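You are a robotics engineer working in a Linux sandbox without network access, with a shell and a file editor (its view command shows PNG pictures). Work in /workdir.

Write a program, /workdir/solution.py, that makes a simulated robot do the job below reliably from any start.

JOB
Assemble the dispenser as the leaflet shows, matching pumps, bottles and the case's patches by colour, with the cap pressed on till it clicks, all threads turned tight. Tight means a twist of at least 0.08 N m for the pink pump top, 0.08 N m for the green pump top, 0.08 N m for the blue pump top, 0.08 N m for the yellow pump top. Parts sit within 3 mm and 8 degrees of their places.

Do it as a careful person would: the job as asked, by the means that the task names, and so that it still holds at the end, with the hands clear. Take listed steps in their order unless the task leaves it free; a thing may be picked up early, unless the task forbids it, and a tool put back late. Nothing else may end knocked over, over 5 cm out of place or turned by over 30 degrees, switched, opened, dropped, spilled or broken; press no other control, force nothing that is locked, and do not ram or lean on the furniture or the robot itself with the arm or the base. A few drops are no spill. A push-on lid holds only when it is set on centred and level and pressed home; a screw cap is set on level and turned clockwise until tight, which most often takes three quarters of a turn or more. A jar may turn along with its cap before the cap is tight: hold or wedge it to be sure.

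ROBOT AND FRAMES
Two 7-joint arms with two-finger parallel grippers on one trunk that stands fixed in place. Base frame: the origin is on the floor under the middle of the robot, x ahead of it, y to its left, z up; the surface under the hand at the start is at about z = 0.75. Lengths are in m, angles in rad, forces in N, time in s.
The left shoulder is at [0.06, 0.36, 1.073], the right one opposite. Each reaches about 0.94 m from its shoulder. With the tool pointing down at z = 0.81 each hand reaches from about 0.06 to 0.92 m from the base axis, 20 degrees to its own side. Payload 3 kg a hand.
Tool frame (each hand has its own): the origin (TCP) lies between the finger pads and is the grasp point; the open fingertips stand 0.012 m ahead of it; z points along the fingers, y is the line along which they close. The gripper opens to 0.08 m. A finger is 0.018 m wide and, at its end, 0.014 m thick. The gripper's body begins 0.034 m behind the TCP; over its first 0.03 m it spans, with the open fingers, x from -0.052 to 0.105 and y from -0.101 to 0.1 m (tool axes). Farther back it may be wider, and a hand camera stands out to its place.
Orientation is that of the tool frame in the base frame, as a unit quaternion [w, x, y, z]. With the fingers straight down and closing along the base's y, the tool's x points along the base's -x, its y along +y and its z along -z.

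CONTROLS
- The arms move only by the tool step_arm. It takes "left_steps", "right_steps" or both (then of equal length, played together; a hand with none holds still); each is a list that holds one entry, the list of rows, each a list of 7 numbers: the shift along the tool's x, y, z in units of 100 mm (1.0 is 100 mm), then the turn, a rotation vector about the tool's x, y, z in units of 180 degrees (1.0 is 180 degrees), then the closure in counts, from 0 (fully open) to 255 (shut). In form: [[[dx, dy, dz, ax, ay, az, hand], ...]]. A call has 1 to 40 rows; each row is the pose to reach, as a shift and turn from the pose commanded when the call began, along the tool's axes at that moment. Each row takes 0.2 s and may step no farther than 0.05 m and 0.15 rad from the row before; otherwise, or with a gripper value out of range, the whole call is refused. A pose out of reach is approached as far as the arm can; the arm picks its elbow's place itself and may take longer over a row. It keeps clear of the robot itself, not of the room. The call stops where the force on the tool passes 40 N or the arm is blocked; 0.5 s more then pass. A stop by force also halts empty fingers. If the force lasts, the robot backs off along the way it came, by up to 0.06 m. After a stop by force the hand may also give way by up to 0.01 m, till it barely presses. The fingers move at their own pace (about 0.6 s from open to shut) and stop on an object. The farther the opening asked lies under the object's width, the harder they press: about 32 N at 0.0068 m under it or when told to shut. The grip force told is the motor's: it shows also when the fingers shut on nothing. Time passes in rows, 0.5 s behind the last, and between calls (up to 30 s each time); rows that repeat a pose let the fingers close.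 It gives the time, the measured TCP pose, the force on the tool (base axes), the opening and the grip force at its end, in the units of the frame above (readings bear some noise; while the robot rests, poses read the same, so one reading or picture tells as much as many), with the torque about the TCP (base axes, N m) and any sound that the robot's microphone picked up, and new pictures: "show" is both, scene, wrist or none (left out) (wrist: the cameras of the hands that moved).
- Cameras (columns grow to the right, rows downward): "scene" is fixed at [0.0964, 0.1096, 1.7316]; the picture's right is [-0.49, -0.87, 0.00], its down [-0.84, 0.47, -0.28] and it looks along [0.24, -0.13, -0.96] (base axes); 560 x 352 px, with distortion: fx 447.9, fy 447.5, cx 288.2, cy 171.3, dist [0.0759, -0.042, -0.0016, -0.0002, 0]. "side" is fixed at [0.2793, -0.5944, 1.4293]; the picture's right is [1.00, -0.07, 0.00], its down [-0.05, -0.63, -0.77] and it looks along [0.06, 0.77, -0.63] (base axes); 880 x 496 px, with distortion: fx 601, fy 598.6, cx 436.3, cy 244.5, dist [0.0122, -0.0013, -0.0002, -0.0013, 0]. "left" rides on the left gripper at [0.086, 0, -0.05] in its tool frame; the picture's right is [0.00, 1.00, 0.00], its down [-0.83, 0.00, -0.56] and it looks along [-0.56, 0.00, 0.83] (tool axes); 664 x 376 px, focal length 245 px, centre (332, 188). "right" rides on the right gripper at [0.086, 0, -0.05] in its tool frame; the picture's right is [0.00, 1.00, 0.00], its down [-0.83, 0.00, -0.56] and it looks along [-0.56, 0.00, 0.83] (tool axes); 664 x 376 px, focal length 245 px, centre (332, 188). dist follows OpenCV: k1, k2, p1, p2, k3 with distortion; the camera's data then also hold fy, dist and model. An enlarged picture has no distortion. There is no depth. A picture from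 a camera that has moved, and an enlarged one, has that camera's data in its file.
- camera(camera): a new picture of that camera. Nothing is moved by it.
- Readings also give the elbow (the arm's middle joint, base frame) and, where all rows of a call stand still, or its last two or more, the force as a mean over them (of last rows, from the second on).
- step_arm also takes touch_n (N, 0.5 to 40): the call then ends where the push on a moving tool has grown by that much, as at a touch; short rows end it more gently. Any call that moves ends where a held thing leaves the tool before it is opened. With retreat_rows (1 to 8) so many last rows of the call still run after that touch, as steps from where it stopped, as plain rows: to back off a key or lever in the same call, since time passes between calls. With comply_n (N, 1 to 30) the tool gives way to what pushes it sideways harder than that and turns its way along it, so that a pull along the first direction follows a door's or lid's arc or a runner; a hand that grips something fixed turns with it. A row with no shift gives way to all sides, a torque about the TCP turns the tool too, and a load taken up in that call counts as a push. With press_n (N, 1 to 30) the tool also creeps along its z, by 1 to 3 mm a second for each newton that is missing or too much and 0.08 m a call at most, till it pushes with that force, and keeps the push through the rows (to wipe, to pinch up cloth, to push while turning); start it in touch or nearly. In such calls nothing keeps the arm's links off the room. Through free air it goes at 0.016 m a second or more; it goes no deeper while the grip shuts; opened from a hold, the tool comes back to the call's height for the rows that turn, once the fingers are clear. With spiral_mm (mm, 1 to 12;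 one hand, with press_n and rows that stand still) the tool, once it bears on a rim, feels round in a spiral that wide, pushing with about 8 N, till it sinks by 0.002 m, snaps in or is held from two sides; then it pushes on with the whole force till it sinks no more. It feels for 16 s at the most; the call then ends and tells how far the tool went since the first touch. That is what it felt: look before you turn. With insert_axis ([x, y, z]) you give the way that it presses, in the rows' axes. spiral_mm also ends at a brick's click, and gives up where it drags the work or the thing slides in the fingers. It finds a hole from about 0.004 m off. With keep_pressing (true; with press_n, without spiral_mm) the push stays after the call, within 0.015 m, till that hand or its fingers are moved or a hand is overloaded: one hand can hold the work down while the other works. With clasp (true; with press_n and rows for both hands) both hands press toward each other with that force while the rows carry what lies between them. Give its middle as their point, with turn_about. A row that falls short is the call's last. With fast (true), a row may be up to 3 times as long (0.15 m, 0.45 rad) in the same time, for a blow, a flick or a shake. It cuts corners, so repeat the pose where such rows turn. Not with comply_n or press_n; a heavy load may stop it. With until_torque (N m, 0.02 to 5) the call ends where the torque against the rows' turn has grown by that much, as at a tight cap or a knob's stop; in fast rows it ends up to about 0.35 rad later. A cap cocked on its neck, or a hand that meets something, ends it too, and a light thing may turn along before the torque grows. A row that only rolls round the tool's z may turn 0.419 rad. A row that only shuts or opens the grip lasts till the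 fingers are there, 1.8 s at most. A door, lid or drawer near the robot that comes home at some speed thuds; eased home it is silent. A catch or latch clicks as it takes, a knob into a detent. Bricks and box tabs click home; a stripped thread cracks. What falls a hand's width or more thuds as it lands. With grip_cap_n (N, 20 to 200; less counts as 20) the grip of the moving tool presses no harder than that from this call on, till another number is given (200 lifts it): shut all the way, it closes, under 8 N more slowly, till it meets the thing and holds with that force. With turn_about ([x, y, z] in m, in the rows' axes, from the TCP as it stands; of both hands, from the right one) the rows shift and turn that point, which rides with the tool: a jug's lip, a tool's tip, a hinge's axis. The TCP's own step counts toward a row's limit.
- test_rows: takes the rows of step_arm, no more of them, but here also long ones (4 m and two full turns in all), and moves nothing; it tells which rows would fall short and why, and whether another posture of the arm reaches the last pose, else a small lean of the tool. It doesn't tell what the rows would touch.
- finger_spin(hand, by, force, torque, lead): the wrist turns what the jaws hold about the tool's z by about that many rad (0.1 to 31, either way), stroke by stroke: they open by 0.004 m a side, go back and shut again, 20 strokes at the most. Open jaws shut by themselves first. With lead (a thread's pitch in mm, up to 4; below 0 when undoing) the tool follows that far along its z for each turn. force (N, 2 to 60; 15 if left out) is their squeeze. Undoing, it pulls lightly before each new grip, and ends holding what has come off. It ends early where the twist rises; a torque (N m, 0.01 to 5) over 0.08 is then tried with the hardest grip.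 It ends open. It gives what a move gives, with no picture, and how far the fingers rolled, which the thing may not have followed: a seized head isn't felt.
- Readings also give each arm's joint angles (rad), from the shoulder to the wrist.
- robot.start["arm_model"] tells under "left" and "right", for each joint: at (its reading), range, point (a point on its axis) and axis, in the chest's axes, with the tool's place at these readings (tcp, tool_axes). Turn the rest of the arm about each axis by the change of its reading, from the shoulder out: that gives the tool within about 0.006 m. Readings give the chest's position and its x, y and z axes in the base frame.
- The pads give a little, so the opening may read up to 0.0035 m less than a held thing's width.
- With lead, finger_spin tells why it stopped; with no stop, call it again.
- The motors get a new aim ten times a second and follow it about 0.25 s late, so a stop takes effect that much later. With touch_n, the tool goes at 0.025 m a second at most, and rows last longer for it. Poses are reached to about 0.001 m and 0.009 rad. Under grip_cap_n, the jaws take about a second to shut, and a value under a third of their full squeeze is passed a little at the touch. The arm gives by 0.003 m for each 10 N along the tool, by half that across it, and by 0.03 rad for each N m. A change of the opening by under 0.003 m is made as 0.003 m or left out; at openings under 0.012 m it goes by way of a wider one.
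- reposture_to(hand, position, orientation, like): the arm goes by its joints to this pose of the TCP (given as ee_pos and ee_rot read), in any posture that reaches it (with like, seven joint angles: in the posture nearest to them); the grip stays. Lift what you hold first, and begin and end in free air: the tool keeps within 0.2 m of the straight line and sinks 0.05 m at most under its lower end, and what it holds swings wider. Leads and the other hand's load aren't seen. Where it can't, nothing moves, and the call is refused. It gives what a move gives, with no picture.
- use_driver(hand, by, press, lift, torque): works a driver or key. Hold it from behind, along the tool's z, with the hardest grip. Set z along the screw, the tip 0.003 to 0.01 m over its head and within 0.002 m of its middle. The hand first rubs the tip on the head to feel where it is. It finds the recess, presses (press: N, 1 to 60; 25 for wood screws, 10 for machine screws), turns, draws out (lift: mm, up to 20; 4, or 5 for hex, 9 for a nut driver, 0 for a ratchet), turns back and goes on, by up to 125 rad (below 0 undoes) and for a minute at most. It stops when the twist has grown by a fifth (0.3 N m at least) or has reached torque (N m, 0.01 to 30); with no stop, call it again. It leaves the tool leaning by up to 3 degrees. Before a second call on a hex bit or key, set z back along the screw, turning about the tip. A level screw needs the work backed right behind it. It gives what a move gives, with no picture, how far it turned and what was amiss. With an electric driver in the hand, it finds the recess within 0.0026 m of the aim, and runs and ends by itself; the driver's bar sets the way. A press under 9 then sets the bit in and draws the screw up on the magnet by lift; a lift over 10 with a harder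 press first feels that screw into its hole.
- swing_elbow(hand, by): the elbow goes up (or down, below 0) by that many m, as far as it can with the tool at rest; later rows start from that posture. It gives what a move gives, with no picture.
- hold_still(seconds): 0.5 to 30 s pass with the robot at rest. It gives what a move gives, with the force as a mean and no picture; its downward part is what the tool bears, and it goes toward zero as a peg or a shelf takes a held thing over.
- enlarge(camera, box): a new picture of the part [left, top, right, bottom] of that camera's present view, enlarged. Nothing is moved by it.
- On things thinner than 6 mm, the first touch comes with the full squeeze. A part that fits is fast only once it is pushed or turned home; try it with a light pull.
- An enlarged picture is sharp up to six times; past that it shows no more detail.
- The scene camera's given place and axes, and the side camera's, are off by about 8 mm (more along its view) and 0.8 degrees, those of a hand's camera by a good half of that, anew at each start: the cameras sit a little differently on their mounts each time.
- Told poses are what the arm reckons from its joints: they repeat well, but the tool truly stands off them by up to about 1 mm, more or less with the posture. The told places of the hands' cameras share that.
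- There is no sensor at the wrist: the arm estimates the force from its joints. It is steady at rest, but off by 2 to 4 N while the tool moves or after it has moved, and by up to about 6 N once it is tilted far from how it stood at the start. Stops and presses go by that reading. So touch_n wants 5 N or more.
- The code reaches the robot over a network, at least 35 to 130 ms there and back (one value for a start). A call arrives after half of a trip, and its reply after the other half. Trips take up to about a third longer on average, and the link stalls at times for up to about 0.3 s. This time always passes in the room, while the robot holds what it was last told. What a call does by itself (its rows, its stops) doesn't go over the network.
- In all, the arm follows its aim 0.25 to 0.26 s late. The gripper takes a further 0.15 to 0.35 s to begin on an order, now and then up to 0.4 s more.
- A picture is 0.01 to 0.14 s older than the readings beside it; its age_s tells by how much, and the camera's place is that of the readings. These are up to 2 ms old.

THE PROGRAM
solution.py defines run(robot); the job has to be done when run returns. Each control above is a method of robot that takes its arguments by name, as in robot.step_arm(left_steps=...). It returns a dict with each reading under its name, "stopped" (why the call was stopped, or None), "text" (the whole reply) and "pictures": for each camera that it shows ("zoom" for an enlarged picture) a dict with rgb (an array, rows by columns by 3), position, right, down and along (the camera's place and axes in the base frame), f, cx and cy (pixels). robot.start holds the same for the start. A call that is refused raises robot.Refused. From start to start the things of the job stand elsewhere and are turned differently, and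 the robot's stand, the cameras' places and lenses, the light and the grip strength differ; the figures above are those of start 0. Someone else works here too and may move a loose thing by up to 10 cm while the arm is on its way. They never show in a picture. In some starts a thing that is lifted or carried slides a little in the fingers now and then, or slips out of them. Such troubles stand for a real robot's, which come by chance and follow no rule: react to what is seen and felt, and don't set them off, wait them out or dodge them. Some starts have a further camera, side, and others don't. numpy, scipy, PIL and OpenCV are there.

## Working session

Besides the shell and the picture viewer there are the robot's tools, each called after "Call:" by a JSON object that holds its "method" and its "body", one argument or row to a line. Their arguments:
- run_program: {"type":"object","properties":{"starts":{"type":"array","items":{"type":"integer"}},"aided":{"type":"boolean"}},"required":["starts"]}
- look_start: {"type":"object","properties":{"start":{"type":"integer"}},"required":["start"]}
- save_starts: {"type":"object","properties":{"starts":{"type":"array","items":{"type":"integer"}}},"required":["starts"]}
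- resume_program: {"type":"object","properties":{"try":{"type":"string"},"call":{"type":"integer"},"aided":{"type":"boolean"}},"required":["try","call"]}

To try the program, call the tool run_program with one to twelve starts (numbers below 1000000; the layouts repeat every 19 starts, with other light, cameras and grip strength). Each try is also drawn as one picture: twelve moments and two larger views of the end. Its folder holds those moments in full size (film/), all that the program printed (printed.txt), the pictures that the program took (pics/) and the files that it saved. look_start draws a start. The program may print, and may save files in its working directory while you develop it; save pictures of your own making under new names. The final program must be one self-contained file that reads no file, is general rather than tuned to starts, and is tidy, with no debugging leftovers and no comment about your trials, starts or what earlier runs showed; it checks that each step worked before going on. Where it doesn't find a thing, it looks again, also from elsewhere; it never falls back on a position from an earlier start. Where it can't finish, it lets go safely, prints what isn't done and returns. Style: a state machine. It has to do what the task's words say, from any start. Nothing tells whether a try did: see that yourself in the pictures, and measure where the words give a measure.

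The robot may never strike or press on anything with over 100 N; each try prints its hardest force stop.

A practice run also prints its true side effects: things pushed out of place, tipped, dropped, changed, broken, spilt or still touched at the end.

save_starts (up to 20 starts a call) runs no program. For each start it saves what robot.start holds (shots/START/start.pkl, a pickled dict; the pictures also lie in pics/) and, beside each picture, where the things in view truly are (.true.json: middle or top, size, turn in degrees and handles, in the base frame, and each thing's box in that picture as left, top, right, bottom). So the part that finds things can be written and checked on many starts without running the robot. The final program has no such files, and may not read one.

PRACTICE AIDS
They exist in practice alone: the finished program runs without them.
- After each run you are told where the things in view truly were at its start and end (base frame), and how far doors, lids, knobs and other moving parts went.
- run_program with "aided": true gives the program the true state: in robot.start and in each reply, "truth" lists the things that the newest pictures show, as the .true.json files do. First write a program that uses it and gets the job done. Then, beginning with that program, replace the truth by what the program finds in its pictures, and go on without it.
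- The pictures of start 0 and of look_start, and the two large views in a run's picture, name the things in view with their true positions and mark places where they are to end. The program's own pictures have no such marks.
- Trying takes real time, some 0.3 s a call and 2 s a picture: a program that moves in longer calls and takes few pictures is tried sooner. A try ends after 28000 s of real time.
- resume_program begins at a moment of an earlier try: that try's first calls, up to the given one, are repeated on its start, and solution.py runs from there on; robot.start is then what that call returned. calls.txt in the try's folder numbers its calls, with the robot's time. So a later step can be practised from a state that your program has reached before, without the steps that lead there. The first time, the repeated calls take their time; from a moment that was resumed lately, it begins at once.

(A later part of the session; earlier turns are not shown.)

```bash
cd /workdir; sed -n 40,105p dev/s2.py; cat dev/s3.py
```

```text
    @property
    def camera(self):
        return self.told @ self.lens.error

    def project(self, points):
        camera = self.camera
        local = (points - camera.pos) @ camera.rot
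        return local[..., :2] / np.maximum(local[..., 2:], MM) * self.focal + self.centre

    def rays(self, pixels):
        flat = (pixels - self.centre) / self.focal
        return np.concatenate([flat, np.ones_like(flat[..., :1])], axis=-1) @ self.camera.rot.T

    def map(self, material):
        """How much each pixel looks like the material, from 0 to 1."""
        if material not in self.maps:
            self.maps[material] = self.make_map(material).astype(np.float32)
        return self.maps[material]

    def make_map(self, material):
        light, reddish, yellowish = np.moveaxis(self.maps["plain"], 2, 0)
        hue, strength = np.arctan2(yellowish, reddish), np.hypot(reddish, yellowish)

        def near(degrees, width):
            return ramp(np.abs(wrap(hue - degrees * DEG)) / DEG, width + 12, width)

        if material == "light":
            return light
        if material == "open":
            return self.without(np.ones_like(light), self.blockers)
        if material == "yellow":
            return ramp(yellowish - 2.6 * reddish, 0.08, 0.36) * near(85, 18)
        if material == "wood":
            bright = ramp(light - np.percentile(light, 70), -1.3, -0.9)
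            return ramp(strength, 0.1, 0.32) * near(66, 10) * bright * (1 - self.map("yellow"))
        if material == "pink":
            return ramp(strength, 0.06, 0.24) * near(3, 22) * ramp(strength, 0.95, 0.7)
        if material == "green":
            return ramp(strength, 0.07, 0.24) * near(160, 25)
        return ramp(strength, 0.06, 0.26) * near(243, 25)

    def without(self, image, point_sets):
        """The image with the outlines of these convex point sets blanked, and a little more."""
        image = image.copy()
        for points in point_sets:
            hull = cv2.convexHull(self.project(points).round().astype(np.int32))
            margin = 1.5 * MM * self.focal / np.linalg.norm(points[0] - self.told.pos)
            cv2.fillConvexPoly(image, hull, 0)
            cv2.polylines(image, [hull], True, 0, int(2 * margin) + 1)
        return image

    def read(self, image, pixels):
        """The image's values at these pixels; 0 outside of the picture."""
        column = np.clip(pixels[..., 0] + 0.5, -1, self.size[0]).astype(int)
        row = np.clip(pixels[..., 1] + 0.5, -1, self.size[1]).astype(int)
        inside = (pixels.min(axis=-1) >= 0) & (column < self.size[0]) & (row < self.size[1])
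        return image[row * inside, column * inside] * inside


def matched_features(views):
    """Rows of two view numbers and one feature's ray in each of those cameras' axes."""
    sift = cv2.SIFT_create(1500, contrastThreshold=0.02, enable_precise_upscale=True)
    features = []
    for view in views:
        keys, codes = sift.detectAndCompute(cv2.cvtColor(view.rgb, cv2.COLOR_RGB2GRAY), None)


# --------------------------------------------------------------------------- the table

class Leaflet:
    """The leaning leaflet, as an obstacle.  Its pose is that of the middle of its lower edge."""

    HALF_WIDTH, LEAN, HEIGHT, DEPTH = 0.21, 0.153, 0.265, 0.195

    def __init__(self, pose, margin):
        self.pose, self.margin = pose, margin

    @classmethod
    def among(cls, points, views):
        """Find the leaning plane on which most of these points lie, then its edges in the views."""
        points = points[(points[:, 2] > TABLE + 0.02) & (points[:, 2] < TABLE + 0.3)]
        best = (0, None, None)
        for yaw in np.arange(-30, 30, 0.5) * DEG:
            foot = points[:, :2] @ [np.cos(yaw), np.sin(yaw)] - (points[:, 2] - TABLE) * cls.LEAN / cls.HEIGHT
            on_plane = np.abs(foot - foot[::5, None]) < 2 * MM
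            if on_plane.size and on_plane.sum(axis=1).max() > best[0]:
                chosen = on_plane[on_plane.sum(axis=1).argmax()]
                best = (chosen.sum(), upright(Z * TABLE, yaw) @ Pose(X * np.median(foot[chosen])), chosen)
        count, pose, chosen = best
        if count < 30:
            return None
        along = np.sort(pose.inverse().apply(points[chosen])[:, 1])
        within = np.searchsorted(along, along + 2 * cls.HALF_WIDTH)
        first = (within - np.arange(len(along))).argmax()
        pose = pose @ Pose(Y * (along[first] + along[within[first] - 1]) / 2)
        face = np.array([(share * cls.LEAN, side * cls.HALF_WIDTH, share * cls.HEIGHT)
                         for share, side in ((0, -1), (0, 1), (1, 1), (1, -1))])
        sheet = Shape([Solid(None, face + X * MM, face + X * 2 * MM)],
                      [Mark("plain", face, unit(np.array([-cls.HEIGHT, 0, cls.LEAN])))])
        guesses = [pose @ Pose(Y * aside) for aside in np.arange(-40, 41, 10) * MM]
        found, quality = max((fit(sheet, guess, views, (2, 5, 0, 0, 0, 0.3), axes=pose.rot) for guess in guesses),
                             key=lambda result: result[1])
        return cls(found, 0.01) if quality > 0.45 else cls(pose, 0.03)

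    def height(self, points):
        """Its height over the table above these points."""
        back, along = np.moveaxis(self.pose.inverse().apply(points)[..., :2], -1, 0)
        covered = (np.abs(along) < self.HALF_WIDTH + self.margin) & (back > 0) & (back < self.DEPTH)
        return covered * (np.minimum(back / self.LEAN, 1) * self.HEIGHT + 2 * MM)


class Table:
    """What is known about the things on the table, and the ways to find them in pictures."""

    def __init__(self):
        self.leaflet = None
        self.bare = None
        self.board = Thing("board", board_shape(), 0.4)
        self.rack = Thing("rack", rack_shape(), 0.45)
        self.case = Thing("case", case_shape(), 0.42)
        self.cap = Thing("cap", cap_shape(), 0.57)
        self.bottles = {colour: Thing(colour + " bottle", bottle_shape(colour), colour=colour) for colour in COLOURS}
        self.pumps = {colour: Thing(colour + " pump", pump_shape(colour), colour=colour) for colour in COLOURS}

    def all_things(self):
        return [self.board, self.rack, self.case, *self.bottles.values(), *self.pumps.values(), self.cap]

    def things(self, *but):
        """The things on the table whose poses are known."""
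        return [thing for thing in self.all_things()
                if thing.pose is not None and not thing.held and thing not in but]

    def opaque(self, *but):
        return self.things(self.cap, *but)

    def mount(self, colour):
        """The pump has been set on its bottle; from now on they are one thing."""
        del self.pumps[colour]
        self.bottles[colour].shape = dispenser_shape(colour, PUMP_LOOSE)
        return self.bottles[colour]

    def socket_of(self, thing):
        """The number of the board's socket that the thing stands in, or None."""
        if thing in self.things() and thing.stands:
            gaps = np.linalg.norm(self.board.pose.apply(SOCKETS) - thing.pose.pos, axis=1)
            if gaps.min() < 6 * MM:
                return int(gaps.argmin())
        return None

    def remoteness(self, points):
        """How far these points are from the middle of the work."""
        return np.linalg.norm(points - self.board.pose.pos - [0, -0.08, 0], axis=-1)

    def allowed(self, middles):
        """Where a thing of the job may be: near the board and not inside of the leaflet."""
        if self.board.pose is None:
            return np.linalg.norm(middles - [0.5, 0, TABLE], axis=1) < 0.65
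        near = self.remoteness(middles) < 0.5
        return near if self.leaflet is None else near & (self.leaflet.height(middles) < 0.04)

    @staticmethod
    def rested(thing, pose):
        """The pose as it must be if the thing stands on a known top; otherwise None."""
        middle = pose.apply(thing.shape.middle)
        foot = middle[2] - thing.shape.middle[2]
        top = min(TABLE + np.array([0, BOARD_TOP, RACK_TOP]), key=lambda top: abs(top - foot))
        if pose.tilt < 7 * DEG and abs(top - foot) < 3 * MM:
            return upright([*middle[:2], top], pose.yaw)
        return None

    def measure(self, thing, guess, views, shift=3, others=()):
        """Fit a thing near a guess that may be off by that many mm.

        Returns its pose and the share of its edges that were found."""
        def fitted(start, *spread):
            return fit(thing.shape, start, views, spread, self.opaque(thing) + list(others),
                       start.apply(thing.shape.middle))

        yaw = 0 if thing in self.pumps.values() else shift * MM / np.abs(thing.shape.points[:, :2]).max() / DEG
        if guess.tilt > 25 * DEG:
            pose, quality = fitted(guess, shift, shift, 2, 4, 4, 2 * shift)
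            return levelled(pose), quality
        tries = []
        if thing not in (self.board, self.rack, self.case):
            tries.append(fitted(guess, shift, shift, 1.5, 3, 3, yaw))
        rested = self.rested(thing, tries[0][0] if tries else guess)
        if rested is not None:
            pose, quality = fitted(rested, shift, shift, 0, 0, 0, yaw)
            tries.append((pose, quality + 0.04))
        return max(tries, key=lambda result: result[1], default=(guess, 0.0))

    def confirm(self, thing, views, shift=3, others=()):
        """Is the thing still about where it was?  If so, note its pose as it is now seen."""
        pose, quality = self.measure(thing, thing.pose, views, shift, others)
        if quality >= thing.least_quality:
            thing.put(pose)
        return quality >= thing.least_quality

    def find(self, thing, views):
        """Search the views for a thing, and note its pose, or None."""
        thing.put(None)
        best, shift = 0, 8 if thing in (self.board, self.rack) else 4
        for score, guess in self.candidates(thing, views):
            pose, quality = self.measure(thing, guess, views, shift)
            if thing is not self.board:
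                quality -= max(0, self.remoteness(pose.pos) - 0.4) + 0.05 * (pose.tilt > 25 * DEG)
            if score > 0.4 and quality >= thing.least_quality and score + quality > best:
                best = score + quality
                thing.put(pose)

    def update(self, views):
        """Bring all that lies free on the table up to date."""
        free = [thing for thing in self.all_things() if thing.host is None]
        lost = [thing for thing in free if thing.pose is None or not self.confirm(thing, views)]
        for thing in lost:
            thing.put(None)
        for thing in lost:
            if thing is self.board or self.board.pose is not None:
                self.find(thing, views)
        if self.board.pose is not None:
            self.bare = BareTable(self, views)

    def candidates(self, thing, views):
        """Likely poses of a thing, with their scores."""
        if thing is self.cap:
            return self.cap_candidates(views)
        ways = np.arange(0, 360, 15) * DEG
        floors = (TABLE, TABLE + BOARD_TOP)

        def found(rests, count=3):
            explained = [] if thing is self.board else self.opaque(self.board, self.rack)
            return search(thing.shape, rests, views, self.allowed, explained + [self.board] * (thing is self.rack), count)

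        if thing in (self.board, self.rack):
            return found([(TABLE, turn(Z * yaw)) for yaw in np.arange(-80, 81, 10) * DEG])
        if thing is self.case:
            return found([(z, turn(Z * way)) for way in ways for z in (TABLE, *floors)])
        if thing in self.pumps.values():
            standing = found([(TABLE + RACK_TOP, (self.rack.pose or Pose()).rot)], 2)
        else:
            standing = found([(z, np.eye(3)) for z in floors], 2)
            standing += [(score, pose @ upright((0, 0, 0), yaw * DEG)) for score, pose in standing[:1] for yaw in (30, 60)]
        return standing + found([(z + thing.shape.points[:, 0].max(), lying(way)) for way in ways for z in floors])

    def cap_candidates(self, views):
        """The cap has no colour of its own, so its outline is tried all over the table."""
        board = self.board
        local = block(range(-220, 160, 5), range(-400, 300, 5), [0])
        local = local[self.allowed(board.pose.apply(local) + X * 0.05)]
        for thing in self.opaque(board):
            own = (thing.pose.inverse() @ board.pose).apply(local)
            nearest = np.clip(own, thing.shape.points.min(axis=0), thing.shape.points.max(axis=0))
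            local = local[np.linalg.norm(own - nearest, axis=1) > 0.02]
        half = board.shape.points.max(axis=0)
        outward = (local - np.clip(local, -half, half)) @ board.pose.rot.T
        gap = np.linalg.norm(outward, axis=1, keepdims=True)
        slope = (gap < 0.04) * BOARD_TOP / (gap + 0.035)        # it leans where it overhangs the board
        places = np.tile(board.pose.apply(local) + Z * slope * 0.035, (9, 1))
        rotations = np.vstack([turn(np.cross(Z, unit(outward)) * slope) @ turn(Z * yaw)
                               for yaw in np.arange(0, 90, 10) * DEG])
        wide = [view for view in views if view.focal < 1.5 * FOCAL]
        scores = outline_scores(self.cap.shape, places, rotations, wide, self.opaque(board))
        return [(scores[i], Pose(places[i], rotations[i]))
                for i in distinct(scores, places, rotations[:, :, 2], 0.015, 10)]


class BareTable:
    """A map, in 1 mm cells, of where the pictures show nothing but the table's top."""

    SIZE, COARSE = np.array([800, 1200]), 4

    def __init__(self, table, views):
        self.corner = table.board.pose.pos[:2] - [0.35, 0.7]
        cells = np.indices(self.SIZE // self.COARSE).transpose(1, 2, 0) * self.COARSE + self.COARSE / 2
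        self.points = np.dstack([self.corner + cells * MM, np.full(cells.shape[:2], TABLE)])
        solids = [piece for thing in table.things() for piece in thing.pieces]
        votes = seen = 0
        for view in views:
            plain = cv2.GaussianBlur(view.map("plain"), (0, 0), 1.0)
            light = plain[..., 0]
            rough = np.hypot(cv2.Sobel(light, -1, 1, 0), cv2.Sobel(light, -1, 0, 1)) / 8
            even = (cv2.dilate(rough, np.ones((3, 3))) < 0.025) & (np.hypot(plain[..., 1], plain[..., 2]) < 0.12)
            even &= light > np.percentile(light, 80) - 0.9
            pixels = view.project(self.points)
            in_sight = view.read(view.without(view.map("open"), solids), pixels)
            votes, seen = votes + in_sight * view.read(even, pixels), seen + in_sight
        bare = (votes > 0.6 * seen).astype(np.uint8)
        self.mask = np.kron(bare, np.ones((self.COARSE, self.COARSE), np.uint8))

    def cells(self, points):
        return np.clip(((points[..., :2] - self.corner) / MM).astype(int), 0, self.SIZE - 1)


class Relief:
    """The height of everything on the table, for keeping the hand and its load clear."""

    MARGINS = np.array([1.5, 3, 6, 12]) * MM
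    UNKNOWN = 0.03                  # the height taken for whatever else lies on the table

    def __init__(self, table, without=None):
        self.bare, self.remoteness = table.bare, table.remoteness
        heights = np.where(self.bare.mask, 0, self.UNKNOWN).astype(np.float32)
        if without is not None and not without.held:
            hull = self.outline(without.points)
            cv2.fillConvexPoly(heights, hull, 0)
            cv2.polylines(heights, [hull], True, 0, 70)
        pieces = [piece for thing in table.things(without) for piece in thing.pieces]
        for points in sorted(pieces, key=lambda points: points[:, 2].max()):
            cv2.fillConvexPoly(heights, self.outline(points), float(points[:, 2].max() - TABLE))
        if table.leaflet is not None:
            sheet = np.kron(table.leaflet.height(self.bare.points), np.ones((self.bare.COARSE,) * 2))
            heights = np.maximum(heights, sheet.astype(np.float32))
        self.heights, self.grown, grown_by = heights, [], 0
        for margin in self.MARGINS:
            more = int(margin / MM) - grown_by
            heights = cv2.dilate(heights, cv2.getStructuringElement(cv2.MORPH_ELLIPSE, (2 * more + 1,) * 2))
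            self.grown.append(heights + TABLE + margin)
            grown_by += more

    def outline(self, points):
        return cv2.convexHull(self.bare.cells(points)[:, ::-1].astype(np.int32))

    def lift(self, points, level=-1):
        """How far these points must rise to be clear by that level's margin."""
        row, column = self.bare.cells(points).T
        return (self.grown[level][row, column] - points[:, 2]).max()

    def blocked(self, points):
        """The share of these points that lie inside of something."""
        row, column = self.bare.cells(points).T
        return np.mean(self.heights[row, column] + TABLE > points[:, 2])

    def level(self, points):
        """How many of the margins these points keep."""
        return sum(self.lift(points, level) <= 0 for level in range(len(self.MARGINS)))

    def free_spots(self, radius, near, count):
        """Places on the bare table with that much room round them, the nearest first."""
        room = cv2.distanceTransform((self.heights == 0).astype(np.uint8), cv2.DIST_L2, 5)[::30, ::30]
        spots = np.argwhere(room * MM > radius) * 30 * MM + self.bare.corner
        spots = np.c_[spots, np.full(len(spots), TABLE)]
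        spots = spots[self.remoteness(spots) < 0.42]
        return spots[np.argsort(np.linalg.norm(spots - near, axis=1))[:count]]
```

```bash
cd /workdir; cat dev/s4.py
```

```text
# ---------------------------------------------------------------------------- the arms

class Setback(Exception):
    """A step did not work out."""


class Arm:
    """One arm with its hand and camera."""

    OPEN = 0.08
    WRIST_REACH = 0.712
    ROLL_RANGE = 2.7                # either way from the middle of the wrist's range

    def __init__(self, robot, name):
        self.robot, self.name, self.lens = robot, name, Lens()
        side = 1 if name == "left" else -1
        self.shoulder = np.array([0.06, 0.36 * side, 1.073])
        self.roll_middle = -45 * DEG * side
        self.rest = Pose([0.36, 0.36 * side, 1.42], pointing_down())
        self.reading, self.correction, self.asked_opening, self.heard = robot.start, Pose(), self.OPEN, []

    def call(self, control, **arguments):
        reply = getattr(self.robot, control)(**arguments)
        if self.name + "_ee_pos" in reply:
            self.reading = reply
        if reply.get("heard"):
            self.heard.append(str(reply["heard"]))
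        return reply

    @property
    def told(self):
        w, x, y, z = self.reading[self.name + "_ee_rot"]
        return Pose(self.reading[self.name + "_ee_pos"], Rotation.from_quat([x, y, z, w]).as_matrix())

    @property
    def pose(self):
        """The tool's pose, in agreement with the camera's place in the latest picture."""
        return self.told @ self.correction

    @property
    def opening(self):
        return self.reading[self.name + "_grip_width"]

    def yaw_range(self, pos):
        middle = heading(pos - self.shoulder) + self.roll_middle
        return middle - self.ROLL_RANGE, middle + self.ROLL_RANGE

    def yaw(self, pose):
        """The tool's yaw, counted on through the wrist's range."""
        middle = np.mean(self.yaw_range(pose.pos))
        return middle + wrap(heading(pose.rot[:, 1]) - 90 * DEG - middle)

    def wrist(self, pose):
        outward = unit((pose.pos - self.shoulder) * [1, 1, 0])
        return pose.pos - 0.207 * pose.axis - 0.088 * unit(np.cross(np.cross(Z, outward), -pose.axis))

    def bulk(self, pose):
        """Points on the hand's body and under the wrist, with the tool at that pose."""
        return np.vstack([pose.apply(HAND_POINTS), self.wrist(pose) + block((-60, 0, 60), (-60, 0, 60), [-60])])

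    def strain(self, pose):
        """A cost for how awkward the tool's pose is; infinite where it is out of reach."""
        low, high = self.yaw_range(pose.pos)
        reach = np.linalg.norm(self.wrist(pose) - self.shoulder)
        yaw = self.yaw(pose)
        if not (low < yaw < high and 0.16 < reach < self.WRIST_REACH
                and pose.axis[2] < -np.cos(54 * DEG) and abs(pose.rot[2, 1]) < 0.4):
            return np.inf
        sideways = abs(np.cross(Z, unit((pose.pos - self.shoulder) * [1, 1, 0])) @ pose.axis)
        return 40 * max(0, reach - 0.67) + 20 * max(0, 0.27 - reach) + 0.1 * abs(yaw) + sideways

    def path(self, start, end, step=0.04, angle=0.13):
        """Poses on the straight way to the end, turning the way round that the wrist can."""
        first, last = self.yaw(start), self.yaw(end)
        lean = turn(-Z * first) @ start.rot
        bend = turn_vector(turn(-Z * last) @ end.rot @ lean.T)
        count = np.ceil(max(np.linalg.norm(end.pos - start.pos) / step,
                            (abs(last - first) + np.linalg.norm(bend)) / angle, 1e-6))
        return [Pose(start.pos + (end.pos - start.pos) * t,
                     turn(Z * (first + (last - first) * t)) @ turn(bend * t) @ lean)
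                for t in np.arange(1, count + 1) / count]

    def rows(self, poses):
        here = self.pose.inverse()
        return [[*map(float, local.pos * 10), *map(float, turn_vector(local.rot) / np.pi), self.closure]
                for local in (here @ pose for pose in poses)]

    def play(self, rows, **options):
        return self.call("step_arm", **{self.name + "_steps": [rows]}, **options)["stopped"]

    def follow(self, poses, **options):
        """Go through the poses, one row each.  Returns why it stopped early, or None."""
        while poses:
            rows = list(itertools.takewhile(lambda row: np.linalg.norm(row[3:6]) < 0.9, self.rows(poses[:40])))
            stopped = self.play(rows, **options)
            if stopped:
                return stopped
            poses = poses[len(rows):]
        return None

    def go(self, *targets, step=0.04):
        """Move in straight lines through free air, pausing at each target."""
        poses = []
        for start, end in zip((self.pose, *targets), targets):
            poses += self.path(start, end, step) + [end]
        stopped = self.follow(poses)
        if stopped:
            raise Setback(f"the {self.name} arm was stopped: {stopped}")
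        if np.linalg.norm(self.pose.pos - targets[-1].pos) > 8 * MM:
            raise Setback(f"the {self.name} arm fell short")

    def settle(self, target, tolerance):
        """Go to the target and correct what remains across the table, as far as the arm can."""
        self.go(target, step=0.02)
        for _ in range(3):
            miss = self.pose.pos - target.pos
            if np.linalg.norm(miss[:2]) < tolerance:
                break
            self.go(target.shifted(0.3 * miss))

    def feel(self, target, force=6, step=4 * MM):
        """Move slowly till the target or a touch."""
        return self.follow(self.path(self.pose, target, step), touch_n=force)

    def lower(self, target, slack):
        """Feel the way to the target; a first touch may be a false one.  Did it get that near?"""
        for force in (6, 8):
            self.feel(target, force)
            if self.pose.pos[2] - target.pos[2] < slack:
                return True
        return False

    def reaches(self, *targets):
        """Would the arm get through these poses, from where it is?"""
        poses = []
        for start, end in zip((self.pose, *targets), targets):
            poses += self.path(start, end, 0.5, 1.2)
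        reply = self.call("test_rows", **{self.name + "_steps": [self.rows(poses)]})
        return not reply.get(self.name + " hand would fall short")

    def set_opening(self, opening):
        """Set the opening for the rows that follow."""
        self.asked_opening = opening

    @property
    def closure(self):
        return int(np.clip(round(255 * (1 - self.asked_opening / self.OPEN)), 0, 255))

    def open_to(self, opening):
        self.set_opening(opening)
        self.play([[0, 0, 0, 0, 0, 0, self.closure]])

    def look(self, points=None, share=1.0):
        """A picture of that share of the camera's field or, given points, of the part that shows them."""
        middle = PICTURE_SIZE / 2
        if points is not None:
            local = (self.pose @ CAMERA @ self.lens.error).inverse().apply(points)
            pixels = np.clip(local[:, :2] / np.maximum(local[:, 2:], MM) * FOCAL + middle, 0, PICTURE_SIZE)
            low, high = pixels.min(axis=0) - 10, pixels.max(axis=0) + 10
            middle, share = (low + high) / 2, max(((high - low) / PICTURE_SIZE).max(), 0.2)
        if share > 0.9:
            picture = self.call("camera", camera=self.name)["pictures"][self.name]
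        else:
            half = PICTURE_SIZE / 2 * share
            middle = np.clip(middle, half, PICTURE_SIZE - half)
            box = [int(round(value)) for value in (*(middle - half), *(middle + half))]
            picture = self.call("enlarge", camera=self.name, box=box)["pictures"]["zoom"]
        view = View(picture, self.lens, self.opening)
        self.correction = self.told.inverse() @ view.tool
        return view

    @staticmethod
    def viewpoint(point, yaw, pitch, height):
        """The tool's pose, at that height, from which the camera looks straight at the point."""
        rot = pointing_down(yaw * DEG, pitch * DEG)
        along, offset = rot @ CAMERA.axis, rot @ CAMERA.pos
        return Pose(point + along * (height + offset[2] - point[2]) / along[2] - offset, rot)


# ---------------------------------------------------------------------- grasps and goals

Grasp = namedtuple("Grasp", "cost tool width opening")      # tool: its pose in the thing's frame


def grasp_at(height, yaw, pitch, width, opening, cost=0.0, aside=0.0):
    """A grasp on the thing's axis, or that far aside of it toward the camera; in mm and degrees."""
    place = Z * height - turn(Z * yaw * DEG) @ X * aside
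    return Grasp(cost + abs(pitch) / 30, Pose(place * MM, pointing_down(yaw * DEG, pitch * DEG)),
                 width * MM, opening * MM)


def release_opening(grasp):
    return min(round(grasp.width + 8 * MM, 3), Arm.OPEN)


def finger_reach(pitch):
    """How far the fingertips' corners reach under the grasp point, in mm."""
    return 11 * np.cos(pitch * DEG) + 9 * np.sin(abs(pitch) * DEG)


def collar_grasps(collar_height):
    """Grasps on the collar of an upright pump whose lower edge is at that height."""
    return [grasp_at(collar_height / MM + 3.2 + finger_reach(pitch), yaw, pitch, 19, 36, abs(aside) / 10, aside)
            for yaw in range(0, 360, 15) for pitch in (0, 15, 30, 45, 52, -15, -30)
            for aside in ((0, 5, -5) if collar_height and abs(pitch) < 20 else (0,))]


def bottle_grasps():
    """Grasps on a standing bottle's body or, where there is no room for that, on its neck."""
    return ([grasp_at(68, yaw, pitch, 22.6, opening, cost) for yaw in range(0, 360, 90)
             for pitch in (0, 20, 35, -20) for opening, cost in ((40, 0), (31, 0.3))]
            + [grasp_at(92.5, yaw, 0, 14.4, 28, 1.0) for yaw in range(0, 360, 15)])


def cap_grasps():
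    return [grasp_at(54, yaw, pitch, 57.8, opening, cost) for yaw in range(0, 360, 90)
            for pitch in (0, 12, -12) for opening, cost in ((80, 0), (70, 0.5))]


def raising_grasps(height, width, opening):
    """Slanting grasps on a lying thing, with which the hand can also hold it upright."""
    return [grasp_at(height, 0, -pitch, width, opening, aside=max(0, finger_reach(90 - pitch) + 3.5 - width / 2))
            for pitch in (40, 45, 49, 53)]


def shifting_grasps(heights, width, opening):
    """Grasps from straight above on a lying thing."""
    return [grasp_at(height, yaw, pitch, width, opening, aside=side * max(0, 14.5 - width / 2))
            for height in heights for yaw, pitch, side in ((0, -90, 1), (180, 90, -1))]


def dragging_grasps(heights, thickness):
    """Shut fingertips set on top of a lying thing."""
    return [Grasp(0.0, Pose([-thickness / 2 - 11.5 * MM, 0, height * MM], lying(0).T @ pointing_down(yaw * DEG)), 0.0, 0.0)
            for height in heights for yaw in range(0, 360, 30)]


class Goal:
    """A place for a thing, in a host's frame or, with no host, in the base frame.

    looks: the heights above the place at which the hand stops to look and correct.
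    slack: how far short of the place the thing may stop and still count as in."""

    def __init__(self, place, host=None, looks=(0.02,), slack=4 * MM, cost=0.0):
        self.place, self.host, self.looks, self.slack, self.cost = place, host, looks, slack, cost

    @property
    def pose(self):
        if self.host is None:
            return self.place
        pose = self.host.pose @ self.place
        return upright(pose.pos, pose.yaw)

    @property
    def mouth(self):
        """Points round the part of the host that takes the thing."""
        points = self.host.points
        return points[np.linalg.norm((points - self.pose.pos)[:, :2], axis=1) < 0.075]


class Planner:
    """Chooses a grasp and a goal for a thing, such that the hand is clear and the arm at ease."""

    FINGER_COSTS = (np.inf, 1.5, 0.5, 0.1, 0)       # by the number of margins kept
    HAND_COSTS = (np.inf, np.inf, 2.5, 0.7, 0)

    def __init__(self, table, thing):
        self.thing, self.relief = thing, Relief(table, without=thing)

    def cost(self, arm, tool, opening):
        cost = arm.strain(tool)
        if cost < np.inf:
            cost += self.FINGER_COSTS[self.relief.level(tool.apply(finger_points(opening)))]
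        if cost < np.inf:
            cost += self.HAND_COSTS[self.relief.level(arm.bulk(tool))]
        return cost

    def goal_cost(self, arm, grasp, goal):
        tool = goal.pose @ grasp.tool
        cost = goal.cost + self.cost(arm, tool, release_opening(grasp))
        if cost < np.inf and goal.host is not None:
            eye, mouth = tool.apply(CAMERA.pos) + Z * goal.looks[-1], goal.pose.pos + Z * goal.looks[-1]
            cost += 1.0 * (self.relief.lift(eye + (mouth - eye) * np.linspace(0, 0.8, 15)[:, None], 0) > 0)
        return cost

    def choices(self, arm, grasps, goals):
        """The few best (cost, grasp, goal), the best first."""
        picks = [(grasp.cost + (0 if self.thing.held else self.cost(arm, self.thing.pose @ grasp.tool, grasp.opening)),
                  grasp) for grasp in grasps]
        pairs = [(cost + goal.cost + arm.strain(goal.pose @ grasp.tool), cost, grasp, goal)
                 for cost, grasp in picks if cost < np.inf for goal in goals]
        best = []
        for least, cost, grasp, goal in sorted(pairs, key=lambda pair: pair[0]):
            if least == np.inf or (len(best) == 8 and least > best[-1][0]):
                break
            cost += self.goal_cost(arm, grasp, goal)
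            if cost < np.inf:
                best = sorted(best + [(cost, grasp, goal)], key=lambda choice: choice[0])[:8]
        return best
```

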